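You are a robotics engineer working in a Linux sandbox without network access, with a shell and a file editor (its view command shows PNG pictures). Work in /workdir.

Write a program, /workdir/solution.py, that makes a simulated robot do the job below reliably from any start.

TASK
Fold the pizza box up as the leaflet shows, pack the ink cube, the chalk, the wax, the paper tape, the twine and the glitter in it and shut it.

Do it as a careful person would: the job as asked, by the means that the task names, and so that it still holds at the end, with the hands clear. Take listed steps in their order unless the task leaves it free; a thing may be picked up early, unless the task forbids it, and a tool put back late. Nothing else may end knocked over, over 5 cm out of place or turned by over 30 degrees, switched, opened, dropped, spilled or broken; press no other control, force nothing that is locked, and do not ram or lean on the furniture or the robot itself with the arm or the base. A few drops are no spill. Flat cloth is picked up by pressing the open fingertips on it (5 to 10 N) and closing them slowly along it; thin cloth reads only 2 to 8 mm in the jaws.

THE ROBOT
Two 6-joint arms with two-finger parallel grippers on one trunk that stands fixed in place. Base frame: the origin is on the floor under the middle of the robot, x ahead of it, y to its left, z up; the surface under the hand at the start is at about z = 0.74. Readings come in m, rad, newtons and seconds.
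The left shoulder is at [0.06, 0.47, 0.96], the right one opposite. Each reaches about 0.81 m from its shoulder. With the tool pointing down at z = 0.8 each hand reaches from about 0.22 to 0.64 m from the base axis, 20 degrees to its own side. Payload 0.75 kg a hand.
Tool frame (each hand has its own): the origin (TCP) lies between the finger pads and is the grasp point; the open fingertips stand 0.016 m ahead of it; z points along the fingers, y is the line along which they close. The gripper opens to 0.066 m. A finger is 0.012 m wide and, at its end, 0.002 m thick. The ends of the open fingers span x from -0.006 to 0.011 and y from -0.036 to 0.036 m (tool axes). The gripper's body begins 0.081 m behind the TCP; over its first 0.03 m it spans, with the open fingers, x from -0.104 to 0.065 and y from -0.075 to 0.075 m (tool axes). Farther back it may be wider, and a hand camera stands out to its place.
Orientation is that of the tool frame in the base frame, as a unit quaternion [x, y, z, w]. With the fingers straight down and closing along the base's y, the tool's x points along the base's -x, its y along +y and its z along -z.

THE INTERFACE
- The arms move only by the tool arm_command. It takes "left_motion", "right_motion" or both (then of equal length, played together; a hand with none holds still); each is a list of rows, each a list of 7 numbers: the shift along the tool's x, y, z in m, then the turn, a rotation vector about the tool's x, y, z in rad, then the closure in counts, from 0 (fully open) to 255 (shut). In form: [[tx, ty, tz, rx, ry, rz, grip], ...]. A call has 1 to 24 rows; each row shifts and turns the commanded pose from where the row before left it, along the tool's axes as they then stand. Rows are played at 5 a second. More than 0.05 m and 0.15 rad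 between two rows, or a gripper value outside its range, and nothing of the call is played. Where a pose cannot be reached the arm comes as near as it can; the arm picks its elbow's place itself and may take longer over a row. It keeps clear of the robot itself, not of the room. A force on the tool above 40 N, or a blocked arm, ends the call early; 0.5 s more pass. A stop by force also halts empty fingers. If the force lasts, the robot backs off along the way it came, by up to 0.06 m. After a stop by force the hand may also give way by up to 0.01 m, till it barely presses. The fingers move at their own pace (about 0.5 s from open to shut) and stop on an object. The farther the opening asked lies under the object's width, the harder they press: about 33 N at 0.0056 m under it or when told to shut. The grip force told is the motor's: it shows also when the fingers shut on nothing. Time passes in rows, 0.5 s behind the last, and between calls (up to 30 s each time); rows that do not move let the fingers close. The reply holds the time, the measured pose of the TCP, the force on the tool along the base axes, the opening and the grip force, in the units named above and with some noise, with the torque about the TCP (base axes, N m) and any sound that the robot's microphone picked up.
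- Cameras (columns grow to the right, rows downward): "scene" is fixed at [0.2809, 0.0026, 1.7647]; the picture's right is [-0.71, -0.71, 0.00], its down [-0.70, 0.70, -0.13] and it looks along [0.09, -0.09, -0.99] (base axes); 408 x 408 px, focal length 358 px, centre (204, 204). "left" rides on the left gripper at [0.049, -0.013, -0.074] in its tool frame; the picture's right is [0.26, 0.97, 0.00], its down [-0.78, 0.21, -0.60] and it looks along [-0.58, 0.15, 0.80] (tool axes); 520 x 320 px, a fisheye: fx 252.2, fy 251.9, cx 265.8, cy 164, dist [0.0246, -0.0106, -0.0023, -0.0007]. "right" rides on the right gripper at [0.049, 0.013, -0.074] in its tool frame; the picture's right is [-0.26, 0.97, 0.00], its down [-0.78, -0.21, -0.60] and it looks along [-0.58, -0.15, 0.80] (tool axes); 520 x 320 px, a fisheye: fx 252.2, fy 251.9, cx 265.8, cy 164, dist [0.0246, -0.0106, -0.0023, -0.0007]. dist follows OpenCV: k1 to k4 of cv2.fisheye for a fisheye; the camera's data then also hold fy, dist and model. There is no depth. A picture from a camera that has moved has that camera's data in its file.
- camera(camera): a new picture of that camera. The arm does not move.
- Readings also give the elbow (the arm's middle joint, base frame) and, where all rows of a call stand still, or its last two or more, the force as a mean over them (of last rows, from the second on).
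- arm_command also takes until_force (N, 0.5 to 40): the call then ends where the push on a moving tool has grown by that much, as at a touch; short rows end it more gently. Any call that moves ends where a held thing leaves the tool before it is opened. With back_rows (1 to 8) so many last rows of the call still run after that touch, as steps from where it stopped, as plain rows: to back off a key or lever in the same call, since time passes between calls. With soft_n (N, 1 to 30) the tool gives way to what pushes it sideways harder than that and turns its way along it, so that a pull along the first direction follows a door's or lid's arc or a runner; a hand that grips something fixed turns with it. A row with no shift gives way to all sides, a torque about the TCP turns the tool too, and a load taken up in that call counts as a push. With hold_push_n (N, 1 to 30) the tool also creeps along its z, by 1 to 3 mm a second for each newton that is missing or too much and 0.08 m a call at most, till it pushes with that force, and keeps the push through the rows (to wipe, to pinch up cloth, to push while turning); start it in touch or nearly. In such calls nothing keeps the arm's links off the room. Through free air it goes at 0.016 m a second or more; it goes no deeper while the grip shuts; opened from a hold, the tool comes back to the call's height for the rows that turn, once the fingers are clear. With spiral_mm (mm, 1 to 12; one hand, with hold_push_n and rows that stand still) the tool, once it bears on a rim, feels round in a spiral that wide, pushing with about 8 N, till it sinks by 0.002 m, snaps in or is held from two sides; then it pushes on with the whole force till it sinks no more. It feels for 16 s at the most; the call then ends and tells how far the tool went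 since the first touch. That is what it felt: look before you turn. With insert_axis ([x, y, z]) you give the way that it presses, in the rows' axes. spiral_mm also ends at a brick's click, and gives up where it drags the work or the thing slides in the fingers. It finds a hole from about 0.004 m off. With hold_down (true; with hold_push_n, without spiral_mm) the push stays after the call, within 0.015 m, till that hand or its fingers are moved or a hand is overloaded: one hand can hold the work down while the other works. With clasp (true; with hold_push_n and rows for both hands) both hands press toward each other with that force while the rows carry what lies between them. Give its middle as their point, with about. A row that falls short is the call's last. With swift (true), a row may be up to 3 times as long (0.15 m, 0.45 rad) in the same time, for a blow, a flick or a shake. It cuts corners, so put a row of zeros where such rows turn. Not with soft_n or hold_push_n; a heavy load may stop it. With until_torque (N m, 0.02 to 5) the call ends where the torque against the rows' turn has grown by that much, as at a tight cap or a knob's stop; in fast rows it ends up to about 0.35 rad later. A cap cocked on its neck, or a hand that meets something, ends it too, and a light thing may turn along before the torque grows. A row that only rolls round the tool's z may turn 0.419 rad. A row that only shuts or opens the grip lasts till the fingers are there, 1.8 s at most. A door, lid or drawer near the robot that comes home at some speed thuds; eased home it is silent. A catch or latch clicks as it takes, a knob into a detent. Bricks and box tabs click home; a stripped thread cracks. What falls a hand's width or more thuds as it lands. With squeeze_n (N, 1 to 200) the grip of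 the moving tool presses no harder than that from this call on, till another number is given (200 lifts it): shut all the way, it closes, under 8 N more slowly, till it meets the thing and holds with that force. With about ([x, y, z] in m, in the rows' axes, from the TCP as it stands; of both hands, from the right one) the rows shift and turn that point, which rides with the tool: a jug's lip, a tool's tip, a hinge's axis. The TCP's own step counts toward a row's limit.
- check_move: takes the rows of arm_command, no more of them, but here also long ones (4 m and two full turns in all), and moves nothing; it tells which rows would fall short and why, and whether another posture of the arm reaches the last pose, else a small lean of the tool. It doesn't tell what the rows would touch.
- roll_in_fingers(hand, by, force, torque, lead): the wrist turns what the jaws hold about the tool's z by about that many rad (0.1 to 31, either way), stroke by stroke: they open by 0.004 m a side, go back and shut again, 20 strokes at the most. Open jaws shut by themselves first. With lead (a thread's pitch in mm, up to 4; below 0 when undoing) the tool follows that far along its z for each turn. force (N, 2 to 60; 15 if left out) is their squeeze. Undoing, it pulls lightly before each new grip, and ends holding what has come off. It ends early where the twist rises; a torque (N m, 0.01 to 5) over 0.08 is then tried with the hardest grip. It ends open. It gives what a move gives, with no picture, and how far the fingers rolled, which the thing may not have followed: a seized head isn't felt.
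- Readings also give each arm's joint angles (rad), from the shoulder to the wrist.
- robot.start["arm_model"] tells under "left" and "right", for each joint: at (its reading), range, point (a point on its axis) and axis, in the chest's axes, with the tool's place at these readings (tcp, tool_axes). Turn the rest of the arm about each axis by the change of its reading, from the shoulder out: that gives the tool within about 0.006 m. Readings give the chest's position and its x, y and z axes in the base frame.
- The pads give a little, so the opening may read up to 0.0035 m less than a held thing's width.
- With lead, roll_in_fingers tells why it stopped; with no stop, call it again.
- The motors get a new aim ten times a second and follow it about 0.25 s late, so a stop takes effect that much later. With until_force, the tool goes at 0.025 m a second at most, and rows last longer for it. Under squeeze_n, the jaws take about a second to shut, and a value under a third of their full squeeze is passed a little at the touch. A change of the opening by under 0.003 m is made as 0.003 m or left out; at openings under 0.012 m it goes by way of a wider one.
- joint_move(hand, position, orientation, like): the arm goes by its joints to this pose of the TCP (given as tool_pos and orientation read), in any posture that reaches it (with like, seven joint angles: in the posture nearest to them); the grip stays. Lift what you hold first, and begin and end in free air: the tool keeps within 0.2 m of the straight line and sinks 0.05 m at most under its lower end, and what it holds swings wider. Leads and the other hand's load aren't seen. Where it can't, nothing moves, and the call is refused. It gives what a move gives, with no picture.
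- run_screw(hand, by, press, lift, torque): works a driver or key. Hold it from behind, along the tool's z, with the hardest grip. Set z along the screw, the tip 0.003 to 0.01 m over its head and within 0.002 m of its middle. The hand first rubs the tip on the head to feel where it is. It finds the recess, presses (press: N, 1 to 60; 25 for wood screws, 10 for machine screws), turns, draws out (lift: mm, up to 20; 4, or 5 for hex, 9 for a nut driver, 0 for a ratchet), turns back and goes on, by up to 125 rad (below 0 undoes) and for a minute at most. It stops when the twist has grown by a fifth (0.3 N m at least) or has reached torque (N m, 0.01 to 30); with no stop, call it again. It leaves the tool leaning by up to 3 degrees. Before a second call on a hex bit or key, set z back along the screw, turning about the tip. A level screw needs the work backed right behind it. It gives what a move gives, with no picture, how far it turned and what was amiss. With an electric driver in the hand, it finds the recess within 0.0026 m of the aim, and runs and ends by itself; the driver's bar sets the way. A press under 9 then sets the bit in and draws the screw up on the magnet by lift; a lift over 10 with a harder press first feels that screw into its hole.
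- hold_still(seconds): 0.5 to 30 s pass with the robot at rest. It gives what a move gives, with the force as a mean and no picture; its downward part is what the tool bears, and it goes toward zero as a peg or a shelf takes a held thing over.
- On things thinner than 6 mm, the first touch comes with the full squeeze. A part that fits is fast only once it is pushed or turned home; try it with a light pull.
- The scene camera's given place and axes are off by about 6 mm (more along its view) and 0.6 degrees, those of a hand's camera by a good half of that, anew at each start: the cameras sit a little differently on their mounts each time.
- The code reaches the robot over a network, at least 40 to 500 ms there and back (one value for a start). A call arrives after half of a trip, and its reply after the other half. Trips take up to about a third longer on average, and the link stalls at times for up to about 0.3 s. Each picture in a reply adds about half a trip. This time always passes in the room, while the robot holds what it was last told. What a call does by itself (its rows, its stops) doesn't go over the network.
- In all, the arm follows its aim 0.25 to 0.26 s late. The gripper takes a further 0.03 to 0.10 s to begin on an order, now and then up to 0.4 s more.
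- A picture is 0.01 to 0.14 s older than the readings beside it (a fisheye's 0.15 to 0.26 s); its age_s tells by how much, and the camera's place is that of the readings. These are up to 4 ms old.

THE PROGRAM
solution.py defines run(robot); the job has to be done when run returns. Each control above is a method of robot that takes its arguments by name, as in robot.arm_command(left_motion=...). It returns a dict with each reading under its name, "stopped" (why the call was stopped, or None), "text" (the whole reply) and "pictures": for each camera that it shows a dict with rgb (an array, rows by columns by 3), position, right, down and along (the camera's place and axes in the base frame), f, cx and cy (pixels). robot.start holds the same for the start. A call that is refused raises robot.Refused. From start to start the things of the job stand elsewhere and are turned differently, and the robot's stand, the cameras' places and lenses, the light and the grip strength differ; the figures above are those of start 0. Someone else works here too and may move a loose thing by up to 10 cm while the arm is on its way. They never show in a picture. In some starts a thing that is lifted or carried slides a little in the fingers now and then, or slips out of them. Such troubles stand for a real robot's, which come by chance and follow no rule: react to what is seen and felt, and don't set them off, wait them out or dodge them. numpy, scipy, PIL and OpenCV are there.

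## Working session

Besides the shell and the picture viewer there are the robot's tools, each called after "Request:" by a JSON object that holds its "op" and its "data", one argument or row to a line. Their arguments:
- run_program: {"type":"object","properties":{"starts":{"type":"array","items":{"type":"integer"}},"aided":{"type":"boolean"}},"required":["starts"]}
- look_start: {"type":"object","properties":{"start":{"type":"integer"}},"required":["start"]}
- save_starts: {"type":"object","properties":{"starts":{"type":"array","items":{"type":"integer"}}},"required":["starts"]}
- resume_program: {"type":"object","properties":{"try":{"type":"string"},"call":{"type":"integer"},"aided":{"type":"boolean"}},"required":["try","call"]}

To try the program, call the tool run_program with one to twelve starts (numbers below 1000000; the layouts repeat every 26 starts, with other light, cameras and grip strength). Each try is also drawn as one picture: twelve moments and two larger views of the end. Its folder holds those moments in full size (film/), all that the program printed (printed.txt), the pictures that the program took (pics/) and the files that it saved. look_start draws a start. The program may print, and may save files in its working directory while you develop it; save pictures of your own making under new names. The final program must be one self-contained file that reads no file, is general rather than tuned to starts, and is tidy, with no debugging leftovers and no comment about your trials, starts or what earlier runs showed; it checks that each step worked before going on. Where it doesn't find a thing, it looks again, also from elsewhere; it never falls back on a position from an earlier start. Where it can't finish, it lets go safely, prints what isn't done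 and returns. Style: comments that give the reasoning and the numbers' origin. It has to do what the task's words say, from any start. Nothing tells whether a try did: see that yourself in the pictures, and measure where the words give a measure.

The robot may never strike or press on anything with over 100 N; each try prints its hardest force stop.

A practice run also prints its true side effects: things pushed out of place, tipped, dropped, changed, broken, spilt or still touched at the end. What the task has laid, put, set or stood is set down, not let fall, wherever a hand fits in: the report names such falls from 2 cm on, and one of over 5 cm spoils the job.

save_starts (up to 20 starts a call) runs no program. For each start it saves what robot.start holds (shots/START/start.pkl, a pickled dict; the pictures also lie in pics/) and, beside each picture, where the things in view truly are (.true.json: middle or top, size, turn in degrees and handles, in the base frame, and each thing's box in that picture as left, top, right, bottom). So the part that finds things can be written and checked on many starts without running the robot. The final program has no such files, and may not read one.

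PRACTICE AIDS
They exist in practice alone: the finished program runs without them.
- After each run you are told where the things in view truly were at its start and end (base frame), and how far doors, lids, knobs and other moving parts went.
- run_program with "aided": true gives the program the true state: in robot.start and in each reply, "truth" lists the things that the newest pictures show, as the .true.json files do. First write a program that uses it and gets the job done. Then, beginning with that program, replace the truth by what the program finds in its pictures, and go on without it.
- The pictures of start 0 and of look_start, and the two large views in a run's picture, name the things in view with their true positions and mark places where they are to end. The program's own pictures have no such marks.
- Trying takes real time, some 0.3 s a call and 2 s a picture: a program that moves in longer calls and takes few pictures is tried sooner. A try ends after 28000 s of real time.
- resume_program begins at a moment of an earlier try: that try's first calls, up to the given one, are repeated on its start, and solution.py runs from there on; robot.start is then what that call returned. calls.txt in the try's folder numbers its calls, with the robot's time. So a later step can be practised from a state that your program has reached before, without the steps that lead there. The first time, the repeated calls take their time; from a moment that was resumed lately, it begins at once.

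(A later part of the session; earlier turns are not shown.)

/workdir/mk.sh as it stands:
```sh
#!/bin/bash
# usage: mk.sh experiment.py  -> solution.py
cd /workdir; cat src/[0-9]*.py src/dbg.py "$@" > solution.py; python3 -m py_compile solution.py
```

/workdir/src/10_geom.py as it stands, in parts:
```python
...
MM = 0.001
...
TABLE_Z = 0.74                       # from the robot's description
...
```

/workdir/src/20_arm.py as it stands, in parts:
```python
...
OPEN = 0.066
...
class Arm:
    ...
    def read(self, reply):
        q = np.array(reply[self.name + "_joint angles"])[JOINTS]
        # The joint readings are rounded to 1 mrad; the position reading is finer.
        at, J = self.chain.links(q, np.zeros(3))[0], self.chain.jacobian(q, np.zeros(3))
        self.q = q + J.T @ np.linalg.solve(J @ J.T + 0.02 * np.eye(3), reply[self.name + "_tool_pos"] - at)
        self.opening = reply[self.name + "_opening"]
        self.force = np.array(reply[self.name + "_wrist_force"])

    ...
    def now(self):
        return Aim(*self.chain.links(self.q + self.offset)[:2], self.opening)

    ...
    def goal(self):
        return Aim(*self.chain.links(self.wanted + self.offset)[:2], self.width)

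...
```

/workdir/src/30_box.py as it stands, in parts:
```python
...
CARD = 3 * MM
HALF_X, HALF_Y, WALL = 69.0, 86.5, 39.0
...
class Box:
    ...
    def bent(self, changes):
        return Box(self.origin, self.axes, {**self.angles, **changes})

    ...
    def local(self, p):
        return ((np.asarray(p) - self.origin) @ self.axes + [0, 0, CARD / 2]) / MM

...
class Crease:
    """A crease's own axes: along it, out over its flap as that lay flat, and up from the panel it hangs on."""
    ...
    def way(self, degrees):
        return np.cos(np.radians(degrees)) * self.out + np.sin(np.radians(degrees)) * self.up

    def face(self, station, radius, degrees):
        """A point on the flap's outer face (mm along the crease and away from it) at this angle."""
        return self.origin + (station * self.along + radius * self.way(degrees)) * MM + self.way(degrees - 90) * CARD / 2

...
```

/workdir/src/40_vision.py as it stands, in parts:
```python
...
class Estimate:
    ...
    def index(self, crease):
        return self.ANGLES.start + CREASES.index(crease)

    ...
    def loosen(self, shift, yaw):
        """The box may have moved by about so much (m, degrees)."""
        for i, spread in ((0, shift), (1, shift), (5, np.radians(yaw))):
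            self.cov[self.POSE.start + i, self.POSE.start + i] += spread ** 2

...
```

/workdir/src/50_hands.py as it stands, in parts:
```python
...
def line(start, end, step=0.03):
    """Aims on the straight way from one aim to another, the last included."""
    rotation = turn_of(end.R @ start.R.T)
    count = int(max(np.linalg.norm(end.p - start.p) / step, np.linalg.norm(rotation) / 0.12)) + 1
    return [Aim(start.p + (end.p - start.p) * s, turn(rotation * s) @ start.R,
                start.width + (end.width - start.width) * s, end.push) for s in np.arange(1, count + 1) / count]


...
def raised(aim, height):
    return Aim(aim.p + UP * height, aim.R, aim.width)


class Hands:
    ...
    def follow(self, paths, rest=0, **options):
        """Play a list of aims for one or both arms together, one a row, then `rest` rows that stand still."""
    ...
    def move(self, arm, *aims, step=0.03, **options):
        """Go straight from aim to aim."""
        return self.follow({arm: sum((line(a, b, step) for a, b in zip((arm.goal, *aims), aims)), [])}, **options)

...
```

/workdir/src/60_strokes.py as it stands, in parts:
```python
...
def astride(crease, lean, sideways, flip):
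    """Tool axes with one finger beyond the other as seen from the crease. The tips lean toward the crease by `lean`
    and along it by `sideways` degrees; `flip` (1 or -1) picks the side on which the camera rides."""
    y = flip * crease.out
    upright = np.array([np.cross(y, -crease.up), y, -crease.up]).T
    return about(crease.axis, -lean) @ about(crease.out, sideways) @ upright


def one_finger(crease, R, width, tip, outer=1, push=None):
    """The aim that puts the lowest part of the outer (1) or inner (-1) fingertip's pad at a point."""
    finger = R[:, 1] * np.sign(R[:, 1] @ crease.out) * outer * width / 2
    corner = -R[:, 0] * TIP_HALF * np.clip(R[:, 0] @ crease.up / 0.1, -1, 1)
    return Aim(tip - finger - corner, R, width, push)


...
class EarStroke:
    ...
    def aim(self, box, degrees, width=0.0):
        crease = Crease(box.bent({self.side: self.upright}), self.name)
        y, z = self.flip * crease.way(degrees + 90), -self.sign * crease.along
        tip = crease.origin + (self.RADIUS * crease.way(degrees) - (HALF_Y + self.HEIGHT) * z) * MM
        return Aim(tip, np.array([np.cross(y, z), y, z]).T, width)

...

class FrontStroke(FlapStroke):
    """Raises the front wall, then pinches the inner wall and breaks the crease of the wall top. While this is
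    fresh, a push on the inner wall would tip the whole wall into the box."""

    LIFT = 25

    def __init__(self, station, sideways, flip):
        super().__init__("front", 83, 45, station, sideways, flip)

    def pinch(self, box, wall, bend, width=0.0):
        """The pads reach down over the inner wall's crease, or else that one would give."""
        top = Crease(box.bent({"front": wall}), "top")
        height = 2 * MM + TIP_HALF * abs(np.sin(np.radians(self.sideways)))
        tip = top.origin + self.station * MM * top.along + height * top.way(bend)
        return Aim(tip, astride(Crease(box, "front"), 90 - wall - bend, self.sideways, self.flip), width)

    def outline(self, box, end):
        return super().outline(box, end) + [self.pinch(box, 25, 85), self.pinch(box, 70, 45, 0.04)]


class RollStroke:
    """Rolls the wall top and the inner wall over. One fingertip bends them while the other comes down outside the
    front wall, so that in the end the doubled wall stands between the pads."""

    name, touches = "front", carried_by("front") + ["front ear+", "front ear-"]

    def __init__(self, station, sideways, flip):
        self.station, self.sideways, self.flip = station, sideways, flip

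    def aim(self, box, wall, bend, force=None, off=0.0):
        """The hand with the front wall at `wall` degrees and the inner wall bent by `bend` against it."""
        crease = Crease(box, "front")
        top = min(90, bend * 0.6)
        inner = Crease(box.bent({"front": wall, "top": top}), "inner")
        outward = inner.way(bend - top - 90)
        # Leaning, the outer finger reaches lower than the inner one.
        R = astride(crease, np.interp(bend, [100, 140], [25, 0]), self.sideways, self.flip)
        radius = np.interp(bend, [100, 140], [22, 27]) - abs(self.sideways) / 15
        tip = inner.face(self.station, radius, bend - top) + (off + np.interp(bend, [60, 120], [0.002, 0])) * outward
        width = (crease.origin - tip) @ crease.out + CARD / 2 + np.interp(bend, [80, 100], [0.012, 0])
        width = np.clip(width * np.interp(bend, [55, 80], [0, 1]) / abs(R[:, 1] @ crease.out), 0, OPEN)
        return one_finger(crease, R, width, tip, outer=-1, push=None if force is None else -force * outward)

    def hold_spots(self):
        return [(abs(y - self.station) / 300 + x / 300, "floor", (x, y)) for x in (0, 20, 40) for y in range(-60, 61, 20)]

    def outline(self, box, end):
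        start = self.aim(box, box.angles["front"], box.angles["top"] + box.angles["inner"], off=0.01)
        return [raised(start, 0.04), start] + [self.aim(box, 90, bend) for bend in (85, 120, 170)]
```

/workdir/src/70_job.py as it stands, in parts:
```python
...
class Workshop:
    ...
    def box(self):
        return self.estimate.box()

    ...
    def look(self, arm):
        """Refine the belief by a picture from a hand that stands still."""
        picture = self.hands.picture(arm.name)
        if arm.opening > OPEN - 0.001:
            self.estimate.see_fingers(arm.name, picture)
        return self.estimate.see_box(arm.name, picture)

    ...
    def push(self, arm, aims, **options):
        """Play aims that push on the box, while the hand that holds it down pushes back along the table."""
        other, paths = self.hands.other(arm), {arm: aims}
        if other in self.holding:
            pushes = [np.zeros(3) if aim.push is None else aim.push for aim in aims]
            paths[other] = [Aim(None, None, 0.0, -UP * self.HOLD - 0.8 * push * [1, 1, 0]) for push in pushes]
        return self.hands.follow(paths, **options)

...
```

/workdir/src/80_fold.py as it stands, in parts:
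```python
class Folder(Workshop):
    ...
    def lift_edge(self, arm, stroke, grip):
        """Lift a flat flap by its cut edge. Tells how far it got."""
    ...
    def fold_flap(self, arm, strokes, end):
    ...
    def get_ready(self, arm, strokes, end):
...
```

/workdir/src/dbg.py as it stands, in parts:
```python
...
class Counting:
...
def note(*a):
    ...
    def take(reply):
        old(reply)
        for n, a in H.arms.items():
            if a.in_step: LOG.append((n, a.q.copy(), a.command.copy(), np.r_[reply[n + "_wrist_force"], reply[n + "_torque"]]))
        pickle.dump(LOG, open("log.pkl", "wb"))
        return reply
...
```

```bash
cd /workdir && cat src/80_fold.py src/dbg.py ex/f7.py ex/c0.py
```

```text
class Folder(Workshop):

    def arm_of(self, name):
        return self.hands.left if name[-1] == "+" else self.hands.right

    def catch_edge(self, arm, stroke, grip):
        """Press a fingertip against the cut edge of a flap that lies flat."""
        box = self.box
        beside = stroke.on_edge(box, 0, off=0.004)
        down = line(arm.goal, raised(beside, 0.008), 0.02) + line(raised(beside, 0.008), beside, 0.003)
        # The fingertip bears on the table with 3 N till it has the edge, so that it cannot ride over the card.
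        across = [beside] * 2 + [stroke.on_edge(box, 0, off=0.002)] + [stroke.on_edge(box, 0, f) for f in (0, 2, 4, 6)]
        across += [stroke.on_edge(box, 2, f) for f in np.linspace(8, grip, 3)]
        self.push(arm, down + [aim._replace(push=aim.push - 3 * UP) for aim in across])
        note("edge", *stroke.tip(box, arm.now), arm.force, self.hands.other(arm).force, self)

    def lift_edge(self, arm, stroke, grip):
        """Lift a flat flap by its cut edge. Tells how far it got."""
        self.catch_edge(arm, stroke, grip)
        box, angle, asked = self.box, 0.0, 2.0
        while asked < angle + 35 and angle < stroke.LIFT:
            # The push follows the flap's true angle, which lags behind the one asked for.
            push = stroke.on_edge(box, angle, grip).push
            self.push(arm, [stroke.on_edge(box, asked + more)._replace(push=push) for more in (2, 4)])
            asked += 4
            rise, slid = stroke.lifted(box, arm.now)

            if slid > 0.016:
                self.push(arm, [Aim(arm.now.p + UP * 0.005, arm.goal.R, OPEN)])
                break
            angle = rise
        else:
            back = zip(np.linspace(angle, 10, 4), np.linspace(grip, 0.3 * grip, 4))
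            self.push(arm, [stroke.on_edge(box, a, f) for a, f in back] + [stroke.on_edge(box, 10, off=0.004)])
        self.hands.move(arm, raised(stroke.on_edge(box, 0, off=0.004), 0.04), rest=1)
        return angle

    def bend_flap(self, arm, stroke, end):
        """Push a flap that stands off the table over to an angle. Gives the angle that the finger reached."""
        hands, box, name = self.hands, self.box, stroke.name
        start = box.angles[name] if stroke.length < 50 else 2.0
        first = stroke.behind(box, start, off=0.005)
        angles = np.r_[np.arange(start, 45, 3), np.arange(max(45, start), end - 15, 5)]
        forces = np.interp(angles, [20, 60, 90], [10, 7, 5]) * 39 / stroke.length ** 0.5 / 39 ** 0.5
        ramp = [stroke.behind(box, start, f) for f in np.linspace(0, forces[0], 4)[:-1]]
        self.push(arm, line(arm.goal, first, 0.006) + ramp + [stroke.behind(box, a, f) for a, f in zip(angles, forces)])
        asked = angles[-1]
        for _ in range(4):
            got, radius = stroke.tip(box, arm.now)
            note("flap", name, "asked", asked, "got", got, radius, self)
            if got > end - 3:
                break
            more = np.linspace(asked, asked + min(20, end - got), 4)[1:]
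            self.push(arm, [stroke.behind(box, a, 5) for a in more])
            asked = more[-1]
        return got

    def ease_off(self, arm, stroke, got):
        hands, box = self.hands, self.box
        hands.take(hands.robot.hold_still(seconds=2))
        back = [stroke.behind(box, a, f) for a, f in zip(np.linspace(got, 0.55 * got - 5, 8), np.linspace(3, 0, 8))]
        clear = stroke.behind(box, 0.55 * got - 5, off=0.004)
        self.push(arm, back + [clear] + line(clear, raised(clear, (stroke.length - stroke.radius + 30) * MM)))
        self.estimate.expect(stroke.name, 0.57 * got, 6)
        self.estimate.loosen(0.003, 1)

    def fold_flap(self, arm, strokes, end):
        stroke = self.get_ready(arm, strokes, end)
        if self.box.angles[stroke.name] < 8:
            angle = self.lift_edge(arm, stroke, 14 * (39 / stroke.length) ** 0.5)
            if angle < 17:
                raise Failed("slipped")
            self.estimate.expect(stroke.name, 0.6 * (angle - 11), 2)
            self.estimate.loosen(0.003, 2)
            self.look(arm)
            note("set", self.box.angles[stroke.name], self)
        return stroke, self.bend_flap(arm, stroke, end)

    def fold_side(self, name, end=143):
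        arm = self.arm_of(name)
        strokes = [(abs(sideways) / 150 + abs(station) / 300, FlapStroke(name, WALL, 31, station, sideways, flip))
                   for station, sideways, flip in product((0, -25, 25, -50, 50), (0, -15, 15, -30, 30), (1, -1))]
        self.ease_off(arm, *self.fold_flap(arm, strokes, end))

    def get_ready(self, arm, strokes, end):
        other = self.hands.other(arm)
        total, stroke, hold = self.plan(arm, strokes, end)
        print("plan", stroke.name, round(total, 2), vars(stroke), hold[1])
        if self.holding.get(other) is not hold:
            self.park(arm)
        self.hold(other, hold)
        self.travel(arm, stroke.outline(self.box, end)[0])
        self.look(arm)
        return stroke

    def fold_ear(self, name, end=152):
        arm, hands = self.arm_of(name), self.hands
        strokes = [((86 - upright) / 40, EarStroke(name, upright, flip)) for upright, flip in product((86, 78, 70), (1, -1))]
        stroke = self.get_ready(arm, strokes, end)
        box = self.box
        start = box.angles[name]
        hands.follow({arm: line(arm.goal, stroke.aim(box, start, 0.04), 0.015) + [stroke.aim(box, start)]}, rest=4, squeeze_n=10)
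        for part in np.array_split(np.linspace(start, end, 24), 4):
            hands.follow({arm: [stroke.aim(box, a) for a in part]})

        hands.take(hands.robot.hold_still(seconds=2))
        last = EarStroke(name, 88, stroke.flip).aim(box, 90)
        back = [stroke.aim(box, a) for a in np.linspace(end, 95, 9)]
        hands.follow({arm: back + line(back[-1], last, 0.003) + [last, last._replace(width=0.03)]}, rest=2)
        hands.move(arm, raised(arm.goal, 0.04), squeeze_n=200)
        self.estimate.expect(name, 0.55 * end, 8)

    def fold_front(self, arm):
        hands = self.hands
        strokes = [(abs(sideways) / 150 + abs(station) / 300, FrontStroke(station, sideways, flip))
                   for station, sideways, flip in product((0, -15, 15), (0, -15, 15, -30, 30), (1, -1))]
        stroke, _ = self.fold_flap(arm, strokes, 88)
        box = self.box
        self.push(arm, line(arm.goal, stroke.pinch(box, 85, 0, 0.024), 0.002), rest=1)
        note("before", box.local(arm.now.p), box.local(arm.goal.p), self)
        self.push(arm, [stroke.pinch(box, 85, 0)], rest=3)
        note("pinched", self)
        for part in np.array_split(np.linspace((85, 0), (25, 85), 20), 3):
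            self.push(arm, [stroke.pinch(box, *a) for a in part])
            note("crimp", part[-1], "off by", (arm.now.p - arm.goal.p) * 1000, arm.force, arm.opening * 1000, self)
        hands.take(hands.robot.hold_still(seconds=2))
        self.push(arm, [stroke.pinch(box, *a) for a in np.linspace((25, 85), (70, 48), 14)])
        note("back", self)
        hands.follow({arm: [stroke.pinch(box, 60, 45, 0.04)]}, rest=2)
        hands.move(arm, raised(arm.goal, 0.04))

    def roll_front(self, arm):
        hands = self.hands
        strokes = [(abs(sideways) / 150 + abs(station) / 300, RollStroke(station, sideways, flip))
                   for station, sideways, flip in product((0, -25, 25, -50, 50), (0, -15, 15, -30, 30), (1, -1))]
        stroke = self.get_ready(arm, strokes, 90)
        box = self.box
        start = box.angles["front"], box.angles["top"] + box.angles["inner"]
        hands.move(arm, stroke.aim(box, *start, off=0.01), step=0.015)
        path = np.r_[np.linspace(start, (88, 85), 12), np.linspace((90, 90), (90, 170), 16)]
        for part in np.array_split(path, 9):
            self.push(arm, [stroke.aim(box, *a, 3) for a in part])
            note("roll", part[-1], "off by", (arm.now.p - arm.goal.p) * 1000, arm.force, arm.opening * 1000, self)
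        shut = stroke.aim(box, 90, 180)._replace(width=0.0)
        self.push(arm, [shut], rest=4)
        note("shut", arm.opening * 1000, arm.force, self)
        hands.follow({arm: [shut._replace(width=0.04)]}, rest=2)
        note("open", self)
        hands.move(arm, raised(arm.goal, 0.05))

    def slide(self, arm, side, shift, yaw):
        """Take the box by a side wall and slide it over the table."""
        hands = self.hands
        self.park(hands.other(arm))

        def grip(box, width, station=0, sideways=0, flip=1):
            crease, angle = Crease(box, side), box.angles[side]
            R = astride(crease, 90 - angle, sideways, flip)
            return Aim(crease.origin + (station * crease.along + 24 * crease.way(angle)) * MM, R, width)

        self.travel(arm, raised(grip(self.box, OPEN), 0.05))
        self.look(arm)
        box = self.box
        hands.move(arm, grip(box, 0.03), step=0.015)
        hands.follow({arm: [grip(box, 0.0)]}, rest=4, squeeze_n=15)
        poses = [Box(box.origin + shift * s, about(UP, yaw * s) @ box.axes, box.angles) for s in np.linspace(0, 1, 12)]
        hands.follow({arm: [grip(b, 0.0) for b in poses]})
        hands.follow({arm: [grip(poses[-1], 0.03)]}, rest=2, squeeze_n=200)
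        hands.move(arm, raised(grip(poses[-1], OPEN), 0.05))
        self.estimate.mean[self.estimate.POSE] += [*shift, 0, 0, np.radians(yaw)]
        self.estimate.loosen(0.004, 2)
        self.look(arm)


# ---- development helpers
import pickle
np.set_printoptions(precision=1, suppress=True, linewidth=200)
TN = {"right side": "side-", "left side": "side+", "right back ear": "back ear-", "left back ear": "back ear+",
      "right front ear": "front ear-", "left front ear": "front ear+", "right lid wing": "wing-", "left lid wing": "wing+",
      "back wall": "back", "front wall": "front", "wall top": "top", "inner wall": "inner", "lid": "lid", "lid flap": "flap"}


def truth_of(reply):
    out = {}
    for t in reply.get("truth") or []:
        n = t["name"]
        if n == "pizza box":
            out["box"] = (*t["centre"], wrap(t["yaw"] + 90), t["tilt"])
        elif n.startswith("pizza box ") and "now" in t:
            out[TN.get(n[10:], n[10:])] = t["now"]
    return out


def draw(view, box, tg=None, sc=2):
    im = cv2.resize(view.picture["rgb"][..., ::-1], None, fx=sc, fy=sc, interpolation=cv2.INTER_CUBIC)
    for n in NAMES:
        uv = view.project(box.on(n, RINGS[n]))
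        cv2.polylines(im, [np.round(np.clip((uv + 0.5) * sc - 0.5, -4000, 4000) * 8).astype("i4")], True, (255, 128, 0), 1, cv2.LINE_AA, 3)
    if tg is not None:
        for u in tg:
            cv2.circle(im, tuple(np.round((u + 0.5) * sc - 0.5).astype(int)), 1, (0, 200, 0), -1)
    return im


class Counting:
    def __init__(self, robot):
        self._r, self.n, self.start, self.Refused, self.truth = robot, 0, robot.start, robot.Refused, {}
        self.known = {}

    def __getattr__(self, name):
        def call(**kw):
            r = getattr(self._r, name)(**kw)
            self.n += 1
            self.truth = truth_of(r); self.known.update(self.truth)
            self.all_truth = r.get("truth")
            if r.get("stopped"):
                print("   !! call", self.n, name, "stopped:", r["stopped"])
            extra = [k for k in r if k not in self.start and k not in ("taken", "truth", "pictures") and "joints allow" not in k and "mean force" not in k and "stop" not in k]
            for k in extra:
                print("   !! call", self.n, k, ":", r[k])
            return r
        return call


def _register():
    import sys, types
    m = types.ModuleType("devsol")
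    for k, v in list(globals().items()):
        if isinstance(v, type) and v.__module__ in ("<run_path>", "__main__", "solution", "devsol", __name__):
            v.__module__ = "devsol"
            setattr(m, k, v)
    sys.modules["devsol"] = m


def save_state(name, robot, obj):
    _register()
    H = obj[0] if isinstance(obj, tuple) else obj.hands
    keep, H.robot = H.robot, None
    pickle.dump((robot.n, obj), open(name + ".pkl", "wb"))
    H.robot = keep
    print("checkpoint", name, "call", robot.n)


def load_state(path, robot):
    _register()
    robot.n, obj = pickle.load(open(path, "rb"))
    H = obj[0] if isinstance(obj, tuple) else obj.hands
    H.robot = robot
    return obj




def true_clutter(T):
    boards, items = [], []
    for trio in (("ink cube", "chalk", "wax"), ("paper tape", "twine", "glitter")):
        c = np.array([T[n]["centre"] for n in trio])
        R = about(UP, bearing(c[2] - c[0]))
        boards.append(block([-0.12, -0.0425, 0], [0.12, 0.0425, 0], 0.005) @ R.T + [*c.mean(0)[:2], 0.748])
        items += [block([-0.018, -0.018, 0], [0.018, 0.018, 0.019], 0.009) @ R.T + [*p[:2], 0.748] for p in c]
    return [(np.vstack(boards), 0.005), (np.vstack(items), 0.012)]


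def note(*a):
    W = a[-1]
    t = W.hands.robot.truth
    f = lambda v: (np.round(v, 1) if not isinstance(v, str) else v)
    short = lambda k: k.replace("front ear", "fe").replace("back ear", "be")
    print(f"[{W.hands.robot.n}]", *map(f, a[:-1]), "| T:", " ".join(f"{short(k)}={round(t[k])}" for k in CREASES if k in t and abs(t[k]) > 1.5),
          np.array(t["box"])[[0, 1, 3, 4]] * [1000, 1000, 1, 1] if "box" in t else "")


def adopt(W, spread=1.5):
    """Take the crease angles from the truth of the newest pictures."""
    for k, v in W.hands.robot.truth.items():
        if k != "box":
            W.estimate.expect(k, v, spread)


def all_things(robot):
    import json, glob
    return {t["name"]: t for t in robot.start["truth"]}


def snap(W, name, cam="scene"):
    pic = W.hands.picture(cam)
    cv2.imwrite(name + ".png", draw(W.estimate.view(cam, pic), W.box))
    return pic


LOG = []


def log_joints(W):
    H = W.hands; old = H.take
    def take(reply):
        old(reply)
        for n, a in H.arms.items():
            if a.in_step: LOG.append((n, a.q.copy(), a.command.copy(), np.r_[reply[n + "_wrist_force"], reply[n + "_torque"]]))
        pickle.dump(LOG, open("log.pkl", "wb"))
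        return reply
    return take
def run(robot):
    robot = Counting(robot)
    W = load_state("/workdir/runs/040_start0/ears.pkl", robot); H = W.hands
    t = log_joints(W); H.take = t
    W.fold_front(H.left)
    snap(W, "front", "left"); note("rest", W.box.origin * 1000, W.box.yaw, W); adopt(W)
    del H.take
    save_state("front", robot, W)
    H.take = t
    W.roll_front(H.left)
    snap(W, "rolled", "left"); note("rest", W); adopt(W)
    del H.take
    save_state("rolled", robot, W)


def calibrate(robot):
    W = Folder(robot); H, E = W.hands, W.estimate
    T = all_things(robot)
    W.clutter = true_clutter(T)
    tb = truth_of(robot.start)["box"]
    E.mean[E.POSE] = [tb[0], tb[1], 0.7415, 0, 0, np.radians(tb[3])]
    for arm in (H.left, H.right): H.jump(arm, W.home(arm))
    for arm in (H.left, H.right):
        s = arm.side
        for (x, y, z), hd, lean, back in (((20, 80, 130), -s * 60, 25, -s * 60), ((-20, 90, 90), -s * 90, 35, s*0), ((90, 60, 110), -s * 50, 20, -s * 150), ((-60, 30, 70), -s * 60, 15, -s*20)):
            W.travel(arm, Aim(W.box.at(x, s * y, z), attitude(hd, lean, back), OPEN))
            pic = H.picture(arm.name); E.see_fingers(arm.name, pic)
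            share = E.see_box(arm.name, pic, (30, 20, 12, 8, 5, 3, 3))
        W.park(arm)
    print(E.see_box("scene", H.picture("scene")), W.box.origin * 1000, W.box.yaw)
    return W
```

```bash
cd /workdir && cat src/40_vision.py lay.py ex/f6.py last.sh; ls start0/pics runs | tail -30
```

```text
# ---------------------------------------------------------------- pictures

class View:
    """A camera's lens, place and axes (columns: right, down, along)."""

    def __init__(self, picture, position=None, axes=None):
        self.picture = picture
        self.shape = picture["rgb"].shape[:2]
        self.position = np.array(picture["position"]) if position is None else position
        self.axes = np.array([picture[k] for k in ("right", "down", "along")]).T if axes is None else axes

    def project(self, points):
        c, d = self.picture, (points - self.position) @ self.axes
        x, y, z = d[..., 0], d[..., 1], d[..., 2]
        if c.get("model") != "fisheye":
            return np.stack([c["cx"] + c["f"] * x / z, c["cy"] + c["f"] * y / z], -1)
        r = np.hypot(x, y) + 1e-12
        t = np.arctan2(r, z)
        t2, k = np.minimum(t * t, 2.5), c["dist"]
        scale = t * (1 + t2 * (k[0] + t2 * (k[1] + t2 * (k[2] + t2 * k[3])))) / r
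        return np.stack([c["cx"] + c["f"] * scale * x, c["cy"] + c["fy"] * scale * y], -1)

    def moved(self, x):
        """The view shifted by x[:3] and turned about itself by x[3:] (base axes)."""
        return View(self.picture, self.position + x[:3], turn(x[3:]) @ self.axes)


def sample(image, uv):
    uv = uv.astype(np.float32)
    if uv.ndim == 2:
        return sample(image, uv[:, None])[:, 0]
    return cv2.remap(image, uv[..., 0], uv[..., 1], cv2.INTER_LINEAR)


class Colours:
    """What the edge finders need of a picture. Pink card has more red and blue than green; table and wood do not."""

    def __init__(self, rgb):
        f = cv2.GaussianBlur(rgb.astype(np.float32), (0, 0), 0.7)
        red, green, blue = f[..., 0], f[..., 1], f[..., 2]
        self.light = f.mean(-1)
        self.chroma = red + blue - 2 * green
        self.pink = np.log((red + 4) * (blue + 4) / (green + 4) ** 2)


def box_mask(view, box):
    mask = np.zeros(view.shape, np.uint8)
    for name in NAMES:
        for z in (-CARD / 2, 0, CARD / 2):
            uv = view.project(box.on(name, RINGS[name] + [0, 0, z]))
            cv2.fillPoly(mask, [np.round(np.clip(uv, -2000, 2000) * 8).astype(np.int32)], 1, shift=3)
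    return mask


def silhouette(view, box):
    """Points of the card's rim that show against the background: blank point, panel, pixel, outward normal."""
    mask = box_mask(view, box).astype(np.float32)
    half = np.array([0, 0, CARD / 2])
    upper, lower, ahead = (view.project(box.place(RIM_POINTS + d, RIM_PANEL))
                           for d in (half, -half, half + RIM_WAYS * MM))
    way = ahead - upper
    way /= np.linalg.norm(way, axis=1)[:, None] + 1e-12
    found = []
    for sign in (1, -1):
        normal = sign * np.c_[way[:, 1], -way[:, 0]]
        top = ((upper - lower) * normal).sum(1) > 0
        uv = np.where(top[:, None], upper, lower)
        keep = ((sample(mask, uv + 2 * normal) < 0.2) & (sample(mask, uv + 3.5 * normal) < 0.2)
                & (sample(mask, uv - 1.5 * normal) > 0.8)
                & (uv > 4).all(1) & (uv < np.array(view.shape[::-1]) - 5).all(1))
        points = RIM_POINTS + np.outer(np.where(top, 1, -1), half)
        found.append((points[keep], RIM_PANEL[keep], uv[keep], normal[keep]))
    return [np.concatenate(part) for part in zip(*found)]


def best_peak(score, slope, steps):
    """Per row, the step of the best-scored peak of the slope, refined by a parabola; and whether there is one."""
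    score = score.copy()
    score[:, 1:-1] *= (slope[:, 1:-1] >= slope[:, :-2]) & (slope[:, 1:-1] >= slope[:, 2:])
    score[:, [0, -1]] = 0
    rows, j = np.arange(len(score)), np.clip(score.argmax(1), 1, len(steps) - 2)
    a, b, c = slope[rows, j - 1], slope[rows, j], slope[rows, j + 1]
    return steps[j] + 0.5 * np.clip(0.5 * (a - c) / (a - 2 * b + c - 1e-6), -1, 1), score[rows, j] > 0


def card_edges(colours, uv, normal, reach):
    """How far along each normal pink gives way to a background that is not a dark part of the robot."""
    steps = np.arange(-reach - 3, reach + 3.01, 0.5)
    line = uv[:, None] + steps[None, :, None] * normal[:, None]
    chroma, light, pink = (sample(m, line) for m in (colours.chroma, colours.light, colours.pink))
    slope = chroma[:, 4:-8] - chroma[:, 8:-4]
    good = ((pink[:, :-12] > 0.3) & (pink[:, 12:] < 0.25) & (slope > 8)
            & (light[:, 12:] > 0.8 * light[:, :-12]) & (light[:, :-12] > 45))
    return best_peak(good * slope / (1 + (steps[6:-6] / reach) ** 2), slope, steps[6:-6])


def _finger_rim():
    """Points and directions on the outline of the open fingers' last 2 cm as their camera sees it (tool frame)."""
    a, b = np.array([8.7, 33, 16]), np.array([-1.7, 33, 16])
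    points, ways = [], []
    for p, q, count in ((a + [2.35, 13.9, -20], a, 8), (a, b, 6), (b, b + [-6.95, 1.83, -20], 8)):
        for s in np.linspace(0.18, 0.82, count):
            points += [(p + (q - p) * s) * MM * [1, side, 1] for side in (1, -1)]
            ways += [unit(q - p) * [side, 1, side] for side in (1, -1)]
    return np.array(points), np.array(ways)


FINGER_POINTS, FINGER_WAYS = _finger_rim()


def finger_edges(colours, view, reach):
    """Where the dark fingers end in a view that is given in the tool frame: pixel, normal, found."""
    uv = view.project(FINGER_POINTS)
    way = view.project(FINGER_POINTS + FINGER_WAYS * MM) - uv
    normal = np.c_[-way[:, 1], way[:, 0]] / np.linalg.norm(way, axis=1)[:, None]
    steps = np.arange(-reach - 2, reach + 2.01, 0.5)
    light = sample(colours.light, uv[:, None] + steps[None, :, None] * normal[:, None])
    slope = light[:, 6:-2] - light[:, 2:-6]
    shift, found = best_peak(slope * (slope > 15) * (light[:, :-8] < 75), slope, steps[4:-4])
    return uv + shift[:, None] * normal, normal, found


def mount(side):
    """Place and axes of a hand's camera in the tool frame, as the robot's description gives them."""
    along = unit([-0.5765, side * 0.1523, 0.8028])
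    down = unit(np.cross(along, [side * 0.2554, 0.9668, 0.0]))
    return np.array([48.5, -side * 12.8, -74.0]) * MM, np.array([np.cross(down, along), down, along]).T


# ---------------------------------------------------------------- the estimate

class Estimate:
    """One Gaussian belief about all that is not known exactly: each arm's joint offsets, each camera's error, the
    pose of the box and its crease angles. Every picture refines all of it by the box's outline."""

    JOINT = {"left": slice(0, 6), "right": slice(6, 12)}
    CAMERA = {"left": slice(12, 18), "right": slice(18, 24), "scene": slice(24, 30)}
    POSE = slice(30, 36)                 # shift, then tilts about the base's x and y, then yaw
    ANGLES = slice(36, 36 + len(CREASES))

    def __init__(self, arms):
        self.arms = arms
        self.mean = np.zeros(self.ANGLES.stop)
        self.mean[self.POSE][2] = TABLE_Z + CARD / 2
        joints = [0.015, 0.015, 0.015, 0.04, 0.04, 0.04]
        hand_camera = [0.0035] * 3 + [0.005] * 3
        self.cov = np.diag(np.array(2 * joints + 2 * hand_camera + [0.008] * 3 + [0.011] * 3
                                    + [0.03, 0.03, 0.001, 0.002, 0.002, 0.1] + [0.005] * len(CREASES)) ** 2)

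    def box(self, mean=None):
        mean = self.mean if mean is None else mean
        pose = mean[self.POSE]
        return Box(pose[:3].copy(), turn([pose[3], pose[4], 0]) @ turn(UP * pose[5]),
                   dict(zip(CREASES, np.degrees(mean[self.ANGLES]))))

    def index(self, crease):
        return self.ANGLES.start + CREASES.index(crease)

    def forget(self, index, value, spread):
        self.mean[index] = value
        self.cov[index, :] = self.cov[:, index] = 0
        self.cov[index, index] = spread ** 2

    def expect(self, crease, degrees, spread):
        self.forget(self.index(crease), np.radians(degrees), np.radians(spread))

    def spread(self, crease):
        return np.degrees(np.sqrt(self.cov[self.index(crease), self.index(crease)]))

    def loosen(self, shift, yaw):
        """The box may have moved by about so much (m, degrees)."""
        for i, spread in ((0, shift), (1, shift), (5, np.radians(yaw))):
            self.cov[self.POSE.start + i, self.POSE.start + i] += spread ** 2

    def drift(self, arm):
        """The joints' offsets change a little with the posture."""
        part = np.arange(len(self.mean))[self.JOINT[arm.name]]
        self.cov[part, part] += 0.001 ** 2

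    def view(self, camera, picture, mean=None, q=None):
        """The camera as it truly lay; for a hand's camera q are the joint readings (found from the picture)."""
        mean = self.mean if mean is None else mean
        error = mean[self.CAMERA[camera]]
        if camera == "scene":
            return View(picture).moved(error)
        arm = self.arms[camera]
        q = self.joints_at(camera, picture) if q is None else q
        position, axes = mount(arm.side)
        p, R, _, _ = arm.chain.links(q + mean[self.JOINT[camera]], position + error[:3])
        return View(picture, p, R @ turn(error[3:]) @ axes)

    def joints_at(self, camera, picture):
        arm, given = self.arms[camera], View(picture)
        position, axes = mount(arm.side)
        tool = Rotation.from_matrix(given.axes @ axes.T).as_matrix()
        return arm.chain.solve(given.position + tool @ (TIP - position), tool)[0]

    def see_fingers(self, camera, picture):
        """Refine a hand camera's place on its mount by where it shows the wide open fingers."""
        colours, part = Colours(picture["rgb"]), self.CAMERA[camera]
        position, axes = mount(self.arms[camera].side)
        mean = self.mean.copy()

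        def view(error):
            return View(picture, position + error[:3], turn(error[3:]) @ axes)

        for reach in (24, 14, 8, 5, 3):
            target, normal, found = finger_edges(colours, view(mean[part]), reach)

            def residual(error):
                return ((view(error).project(FINGER_POINTS) - target) * normal).sum(1)[found]

            for _ in range(3):
                r = residual(mean[part])
                J = np.zeros((len(r), len(mean)))
                J[:, part] = np.transpose([residual(mean[part] + 1e-5 * e) - r for e in np.eye(6)]) / 1e-5
                mean, cov = gauss_newton(self.mean, self.cov, mean, r, J, max(0.6, reach / 5))
        if (np.abs(r) < 1).sum() < 26:
            return False
        self.mean, self.cov = mean, cov
        return True

    def see_box(self, camera, picture, reaches=(12, 8, 5, 3, 3)):
        """Fit the belief to the box's outline in a picture. Gives the share of the expected outline that was found."""
        colours, size = Colours(picture["rgb"]), len(self.mean)
        q = None if camera == "scene" else self.joints_at(camera, picture)
        # Six more unknowns hold for this picture alone: play in the joints moves the camera a little.
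        play = np.array([0.0005] * 3 + [0.002] * 3) * (0.2 if camera == "scene" else 1.0)
        prior, prior_cov = np.r_[self.mean, np.zeros(6)], np.diag(np.r_[np.zeros(size), play ** 2])
        prior_cov[:size, :size] = self.cov
        mean = prior.copy()
        own = [*range(size)[self.CAMERA[camera]], *range(size, size + 6)]
        if q is not None:
            own += range(size)[self.JOINT[camera]]

        def view(m):
            return self.view(camera, picture, m, q).moved(m[size:])

        def nudged(i):
            m = mean.copy()
            m[i] += 1e-5
            return m

        for reach in reaches:
            points, panels, uv, normal = silhouette(view(mean), self.box(mean))
            if len(points) < 10:
                return 0.0
            shift, found = card_edges(colours, uv, normal, reach)
            if found.sum() < 10:
                return 0.0
            target = (uv + shift[:, None] * normal)[found]
            points, panels, normal = points[found], panels[found], normal[found]
            for repeat in range(3):
                seen_from, places = view(mean), self.box(mean).place(points, panels)
                r = ((seen_from.project(places) - target) * normal).sum(1)
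                if repeat == 0:
                    J = np.zeros((len(r), len(mean)))
                    for i in own:
                        J[:, i] = ((view(nudged(i)).project(places) - target) * normal).sum(1) - r
                    for i in range(self.POSE.start, size):
                        there = self.box(nudged(i)).place(points, panels)
                        J[:, i] = ((seen_from.project(there) - target) * normal).sum(1) - r
                    J /= 1e-5
                mean, cov = gauss_newton(prior, prior_cov, mean, r, J, max(0.6, reach / 5))
        self.last = (view(mean), self.box(mean), target, r)
        self.mean, self.cov = mean[:size], cov[:size, :size]
        for name, arm in self.arms.items():
            arm.offset = self.mean[self.JOINT[name]].copy()
        return (np.abs(r) < 1.2).sum() / len(found)


def gauss_newton(prior, prior_cov, mean, residual, J, noise):
    """One step toward the best fit. Far residuals count little; neighbours on an edge count as a third each."""
    weight = 1 / (1 + (residual / noise) ** 2) / noise ** 2 / 3
    information = np.linalg.inv(prior_cov)
    cov = np.linalg.inv(information + J.T @ (J * weight[:, None]))
    return mean - cov @ (J.T @ (weight * residual) + information @ (mean - prior)), (cov + cov.T) / 2
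import json,glob,pickle,time,numpy as np
exec(''.join(open(f).read() for f in sorted(glob.glob('/workdir/src/[0-9]*.py'))+['/workdir/src/dbg.py']))
def layout(i):
    T={}
    for f in glob.glob(f'/workdir/shots/{i}/**/*.true.json',recursive=True):
        j=json.load(open(f)); j=j if isinstance(j,list) else j.get('things',j)
        for t in j: T[t['name']]=t
    b=T['pizza box']
    box=Box(np.array([*b['centre'][:2],0.7415]),about(UP,wrap(b['yaw']+90)),{n:0 for n in CREASES})
    return box,T,pickle.load(open(f'/workdir/shots/{i}/start.pkl','rb'))
class Dummy:
    def __init__(s,start): s.start=start
def shop(i,cls=None):
    box,T,s=layout(i)
    W=(cls or Workshop)(Dummy(s)); E=W.estimate
    E.mean[E.POSE]=[*box.origin,0,0,np.radians(box.yaw)]
    W.clutter=true_clutter(T)
    return W
def state(path):
    class R: pass
    return load_state('/workdir/runs/'+path, R())
def why(arm, aims, obstacles, far):
    postures, room = arm.solve(aims)
    own = np.array([hand_points(aim) for aim in aims]); x, z = own[..., 0], own[..., 2]
    return "room %.0f plate %.0f leaflet %.0f table %.0f"%(room*1000, 1000*np.maximum(x - PLATE_X, z - PLATE_Z).min(), 1000*(far + 0.25 * (z - TABLE_Z) - x).min(), 1000*(z[:, -len(BODY_POINTS):].min() - TABLE_Z)), [[round(1000*hand_gap(a,p)) for a in aims] for p,_ in [(PLATE_EDGE,0)]+obstacles]
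def run(robot):
    robot = Counting(robot)
    W = load_state("/workdir/runs/026_start0/cal.pkl", robot); H = W.hands
    for m in "+-":
        W.fold_side("side" + m)
        arm = W.arm_of(m)
        snap(W, "side" + m, arm.name); note("rest", W); adopt(W)
    for m in "-+":
        for e in ("front ear", "back ear"):
            W.fold_ear(e + m)
            snap(W, e[0] + "ear" + m, W.arm_of(m).name); note("rest", W); adopt(W)
    W.slide(H.left, "side+", np.array([0.03, 0, 0]), 0)
    for k, v in robot.known.items():
        if k != "box": W.estimate.expect(k, v, 0.5)
    note("slid", W.box.origin * 1000, W.box.yaw, W)
    save_state("ears", robot, W)
    W.fold_front(H.left)
    snap(W, "front", "left"); note("rest", W.box.origin * 1000, W.box.yaw, W); adopt(W)
    save_state("front", robot, W)
    W.roll_front(H.left)
    snap(W, "rolled", "left"); note("rest", W); adopt(W)
    save_state("rolled", robot, W)
#!/bin/bash
d=$(ls -d /workdir/runs/* | tail -1); grep -v "^plan" $d/printed.txt | cut -c1-200 | head -${1:-40}
025_start0
025_start3
025_start8
026_start0
027_start0
028_start0
029_start0
030_start0
031_start0
032_start0
033_start0
034_start0
035_start0
036_start0
037_start0
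038_start0
039_start0
040_start0
041_start0
042_start0
043_start0
044_start0

start0/pics:
000_left.json
000_left.png
000_right.json
000_right.png
000_scene.json
000_scene.png
```

View /workdir/start0/pics/000_scene.png

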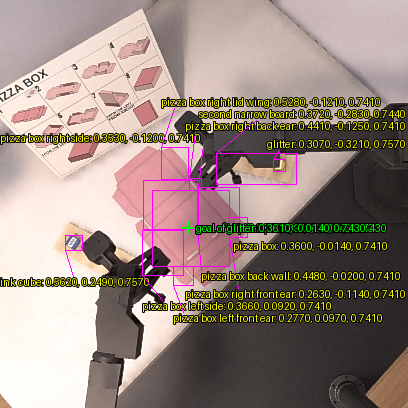

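```bash
cd /workdir && python3 - <<'E'
import re
s=open('src/60_strokes.py').read()
a=s.index('class FrontStroke'); b=s.index('class RollStroke')
s=s[:a]+'''class FrontStroke(FlapStroke):
    """Raises the front wall, then takes it loosely between the fingers and breaks the crease of the wall top over the
    inner fingertip. While that crease is fresh, a push on the inner wall would tip the whole wall into the box."""

    LIFT = 25
    GAP, BELOW = 12.0, 5.0               # mm: the opening, and how far below the crease the inner fingertip bears

    def __init__(self, station, sideways, flip):
        super().__init__("front", 83, 60, station, sideways, flip)

    def crimp(self, box, wall, bend, width=GAP * MM):
        """The hand with the front wall at `wall` degrees and the 44 mm above it bent by `bend` against it."""
        crease = Crease(box, "front")
        slack = np.degrees((self.GAP - CARD / MM - self.BELOW * np.sin(np.radians(bend + 8))) / 44)
        R = astride(crease, 90 - wall - bend - slack, self.sideways, self.flip)
        tip = crease.face(self.station, WALL - self.BELOW, wall) + CARD * crease.way(wall + 90)
        return one_finger(crease, R, self.GAP * MM, tip, outer=-1)._replace(width=width)

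    def outline(self, box, end):
        return super().outline(box, end) + [self.crimp(box, 25, 85), self.crimp(box, 60, 45, 0.04)]


'''+s[b:]
open('src/60_strokes.py','w').write(s)
s=open('src/80_fold.py').read()
a=s.index('        box = self.box\n        self.push(arm, line(arm.goal, stroke.pinch(box, 85'); b=s.index('    def roll_front')
s=s[:a]+'''        box = self.box
        hands.take(hands.robot.hold_still(seconds=2))
        self.push(arm, line(arm.goal, stroke.crimp(box, 82, 0, 0.024), 0.003) + [stroke.crimp(box, 82, 0)], rest=2)
        note("before", box.local(arm.now.p), box.local(arm.goal.p), self)
        for part in np.array_split(np.linspace((82, 0), (25, 85), 20), 3):
            self.push(arm, [stroke.crimp(box, *a) for a in part])
            note("crimp", part[-1], "off by", (arm.now.p - arm.goal.p) * 1000, arm.force, arm.opening * 1000, self)
        hands.take(hands.robot.hold_still(seconds=2))
        self.push(arm, [stroke.crimp(box, *a) for a in np.linspace((25, 85), (60, 48), 12)])
        note("back", self)
        hands.follow({arm: [stroke.crimp(box, 55, 45, 0.04)]}, rest=2)
        hands.move(arm, raised(arm.goal, 0.06))

'''+s[b:]
open('src/80_fold.py','w').write(s)
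E
./mk.sh ex/f7.py
```

```text
(no output)
```

Request:
{"op": "resume_program", "data": {
  "try": "040_start0",
  "call": 138,
  "aided": true
}}

```text
start 0: the program crashed; ended at 450 s after 36 calls; force stops 0; side effects: kit box is still touched; picture: runs/045_start0/film.png
truly, at the start (base frame, m): pizza box middle [0.36, -0.014, 0.741], turned -94.0 degrees; ink cube middle [0.562, 0.249, 0.757], turned 103.0 degrees; pizza box inside top [0.361, -0.014, 0.743], turned -94.0 degrees; chalk middle [0.491, 0.226, 0.757], turned 108.0 degrees; wax middle [0.42, 0.203, 0.757], turned 113.0 degrees; paper tape middle [0.436, -0.245, 0.757], turned 116.0 degrees; twine middle [0.372, -0.283, 0.757], turned 121.0 degrees; glitter middle [0.307, -0.321, 0.757], turned 126.0 degrees; pizza box right side middle [0.353, -0.12, 0.741], turned to 0.0 degrees (shut 90.0, open 0.0); pizza box right back ear middle [0.441, -0.125, 0.741], turned to 0.0 degrees (shut 90.0, open 0.0); second narrow board middle [0.372, -0.283, 0.744], turned 121.0 degrees; pizza box right front ear middle [0.263, -0.114, 0.741], turned to 0.0 degrees (shut 90.0, open 0.0); pizza box right lid wing middle [0.528, -0.121, 0.741], turned to 0.0 degrees (shut 90.0, open 0.0); pizza box back wall middle [0.448, -0.02, 0.741], turned to -0.0 degrees (shut 90.0, open 0.0); pizza box left side middle [0.366, 0.092, 0.741], turned to 0.0 degrees (shut 90.0, open 0.0); pizza box left front ear middle [0.277, 0.097, 0.741], turned to 0.0 degrees (shut 90.0, open 0.0)
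truly, at the end (base frame, m): pizza box middle [0.39, -0.02, 0.741], turned -93.0 degrees; ink cube middle [0.562, 0.249, 0.757], turned 103.0 degrees; pizza box inside top [0.392, -0.02, 0.743], turned -93.0 degrees; chalk middle [0.491, 0.226, 0.757], turned 108.0 degrees; wax middle [0.42, 0.203, 0.757], turned 113.0 degrees; glitter middle [0.307, -0.321, 0.757], turned 126.0 degrees; pizza box inner wall middle [0.284, -0.014, 0.787], turned to 1.5 degrees (shut 90.0, open 0.0); pizza box right back ear middle [0.454, -0.092, 0.764], turned to 85.7 degrees (shut 90.0, open 0.0); pizza box wall top middle [0.287, -0.014, 0.764], turned to 50.3 degrees (shut 90.0, open 0.0); pizza box back wall middle [0.479, -0.025, 0.741], turned to 0.4 degrees (shut 90.0, open 0.0); pizza box right side middle [0.385, -0.11, 0.761], turned to 79.8 degrees (shut 90.0, open 0.0); pizza box left front ear middle [0.327, 0.049, 0.765], turned to 86.4 degrees (shut 90.0, open 0.0); pizza box front wall middle [0.304, -0.015, 0.751], turned to 29.8 degrees (shut 90.0, open 0.0); pizza box left back ear middle [0.461, 0.043, 0.764], turned to 85.9 degrees (shut 90.0, open 0.0); pizza box right front ear middle [0.319, -0.082, 0.765], turned to 85.8 degrees (shut 90.0, open 0.0); pizza box left side middle [0.395, 0.069, 0.761], turned to 80.8 degrees (shut 90.0, open 0.0)
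truly, parts that move: pizza box right side turns from 90 (shut) to 0 (open) degrees: 0 at the start, 0 to 79.9 on the way, 79.8 at the end; pizza box right back ear turns from 90 (shut) to 0 (open) degrees: 0 at the start, 0 to 85.8 on the way, 85.7 at the end; pizza box right front ear turns from 90 (shut) to 0 (open) degrees: 0 at the start, 0 to 86 on the way, 85.8 at the end; pizza box right lid wing turns from 90 (shut) to 0 (open) degrees: 0 at the start, 0 to 0 on the way, -0 at the end; pizza box back wall turns from 90 (shut) to 0 (open) degrees: -0 at the start, -0 to 0.4 on the way, 0.4 at the end; pizza box left side turns from 90 (shut) to 0 (open) degrees: 0 at the start, 0 to 81 on the way, 80.8 at the end; pizza box left front ear turns from 90 (shut) to 0 (open) degrees: 0 at the start, 0 to 86.5 on the way, 86.4 at the end; pizza box left back ear turns from 90 (shut) to 0 (open) degrees: 86 at the start, 85.9 to 86 on the way, 85.9 at the end
['front', 'top', 'inner']} (np.int64(31), np.int64(-15))
[147] edge 1.3 84.9 [-7.6 -4.2 -4.8] [13.2  7.8 18.3] | T: fe+=86 side-=80 fe-=86 be-=86 [390. -19.  -4.   0.]
[157] set 6.6 | T: fe+=86 side-=80 fe-=86 be-=86 [389. -21.  -4.   0.]
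[159] flap front asked 70.0 got 67.0 65.2 | T: front=29 top=66 inner=12 fe+=86 side-=80 fe-=86 be-=86 [389. -21.  -3.   0.]
[160] flap front asked 90.0 got 97.3 65.5 | T: front=58 top=69 inner=10 fe+=86 side-=80 fe-=86 be-=86 [389. -21.  -3.   0.]
[162] before [-87.  -11.4  40.4] [-78.2  -5.1  37. ] | T: front=24 top=95 inner=8 fe+=86 side-=80 fe-=86 be-=86 [389. -21.  -3.   0.]
[163] crimp [64.  26.8] off by [-9.7 -6.4  0.7] [-8.5  8.9  4.4] 13.4 | T: front=21 top=77 inner=4 fe+=86 side-=80 fe-=86 be-=86 [389. -21.  -3.   0.]
[164] crimp [43.  58.2] off by [-4.2 -2.5  0.8] [-7.5 10.5  3.3] 13.2 | T: front=30 top=63 inner=2 fe+=86 side-=80 fe-=86 be-=86 [389. -21.  -3.   0.]
[165] crimp [25. 85.] off by [-2.6 -3.7  3.3] [-8.8 11.9  6.2] 13.0 | T: front=27 top=70 inner=3 fe+=86 side-=80 fe-=86 be-=86 [390. -21.  -3.   0.]
[167] back | T: front=40 top=64 inner=3 fe+=86 side-=80 fe-=86 be-=86 [390. -21.  -3.   0.]
[170] rest [388.7 -20.2 742.4] -3.8 | T: front=30 top=50 be+=86 side-=80 fe-=86 be-=86 [390. -21.  -3.   0.]
checkpoint front call 170
plan front 1.58 {'station': 50, 'sideways': 0, 'flip': -1} (np.int64(31), np.int64(-15))
   !! call 174 left hand out of reach, approached as far as the arm can : row 3 (row 3: the arm would meet the robot's body; short by 0.004 m and 0.0 rad)
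Traceback (most recent call last):
  File "solution.py", line 1406, in run
    W.roll_front(H.left)
    ~~~~~~~~~~~~^^^^^^^^
  File "solution.py", line 1233, in roll_front
    hands.move(arm, stroke.aim(box, *start, off=0.01), step=0.015)
    ~~~~~~~~~~^^^^^^^^^^^^^^^^^^^^^^^^^^^^^^^^^^^^^^^^^^^^^^^^^^^^
  File "solution.py", line 801, in move
    return self.follow({arm: sum((line(a, b, step) for a, b in zip((arm.goal, *aims), aims)), [])}, **options)
           ~~~~~~~~~~~^^^^^^^^^^^^^^^^^^^^^^^^^^^^^^^^^^^^^^^^^^^^^^^^^^^^^^^^^^^^^^^^^^^^^^^^^^^^^^^^^^^^^^^^
  File "solution.py", line 796, in follow
    raise Failed(f"the move was stopped: {reply['stopped'] or 'out of reach'}")
devsol.Failed: the move was stopped: out of reach
```

```bash
cd /workdir && mkdir -p old && cp src/60_strokes.py old/60_crimp.py && cp src/80_fold.py old/80_crimp.py && python3 - <<'E'
s=open('src/60_strokes.py').read()
a=s.index('class FrontStroke'); b=s.index('class RollStroke')
s=s[:a]+'''class FrontStroke(FlapStroke):
    """Raises the front wall by the inner wall's edge. Of the three creases in a row the one that is bent furthest
    first gives for good. That has to be the wall top's, so the finger keeps low and pushes the edge inward."""

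    LIFT = 25
    # The front wall's angle, the bend above it, how far the tip is below the edge (mm), and the push (N).
    PATH = np.array([(2, 2, 4, 7), (8, 14, 4, 8), (12, 28, 4, 10), (12, 50, 8, 8), (8, 70, 16, 5), (8, 88, 22, 5),
                     (45, 80, 22, 5), (88, 72, 22, 5)])

    def __init__(self, station, sideways, flip):
        super().__init__("front", 83, 60, station, sideways, flip)

    def against(self, box, wall, bend, depth, force=0.0, off=0.0):
        crease = Crease(box, "front")
        edge = Crease(box.bent({"front": wall}), "top").face(self.station, 44, bend)
        depth = min((depth + abs(self.sideways) / 15) * MM, edge[2] - TABLE_Z)
        inward = crease.way(max(wall + bend, 90) + 90)
        tip = edge - depth * crease.way(max(wall + bend, 90 - self.LEAN)) - off * inward
        width = np.interp(wall + bend, [40, 100], [OPEN, 0.036])
        return one_finger(crease, astride(crease, self.LEAN, self.sideways, self.flip), width, tip, push=force * inward)

    def outline(self, box, end):
        start = self.against(box, *self.PATH[0], off=0.005)
        return [raised(start, 0.04), start] + [self.against(box, *node) for node in self.PATH[[3, 5, 7]]]


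'''+s[b:]
s=s.replace('''        R = astride(crease, np.interp(bend, [100, 140], [25, 0]), self.sideways, self.flip)
''','''        lean = min(np.interp(wall + bend, [100, 160], [5, 25]), np.interp(bend, [100, 140], [25, 0]))
        R = astride(crease, lean, self.sideways, self.flip)
''').replace('box.angles["inner"], off=0.01)','box.angles["inner"], off=0.016)')
open('src/60_strokes.py','w').write(s)
s=open('src/80_fold.py').read()
a=s.index('        stroke, _ = self.fold_flap(arm, strokes, 88)'); b=s.index('    def roll_front')
s=s[:a]+'''        stroke = self.get_ready(arm, strokes, 88)
        self.lift_edge(arm, stroke, 10)
        self.estimate.loosen(0.003, 2)
        self.look(arm)
        note("set", self)
        box, path = self.box, stroke.PATH
        first = stroke.against(box, *path[0, :3], off=0.005)
        self.push(arm, line(arm.goal, first, 0.006) + [stroke.against(box, *path[0, :3], f) for f in (0, 2, 4.5)])
        for a, b in zip(path, path[1:]):
            self.push(arm, [stroke.against(box, *node) for node in np.linspace(a, b, 6)[1:]])
            note("front", b, "off by", (arm.now.p - arm.goal.p) * 1000, self)
        hands.take(hands.robot.hold_still(seconds=2))
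        clear = stroke.against(box, 42, 45, 22, off=0.006)
        self.push(arm, [stroke.against(box, *node) for node in np.linspace(path[-1], (42, 45, 22, 0), 10)]
                  + [clear] + line(clear, raised(clear, 0.05)))

'''+s[b:]
s=s.replace("stroke.aim(box, *start, off=0.01), step","stroke.aim(box, *start, off=0.016), step")
open('src/80_fold.py','w').write(s)
E
./mk.sh ex/f7.py
```

```text
(no output)
```

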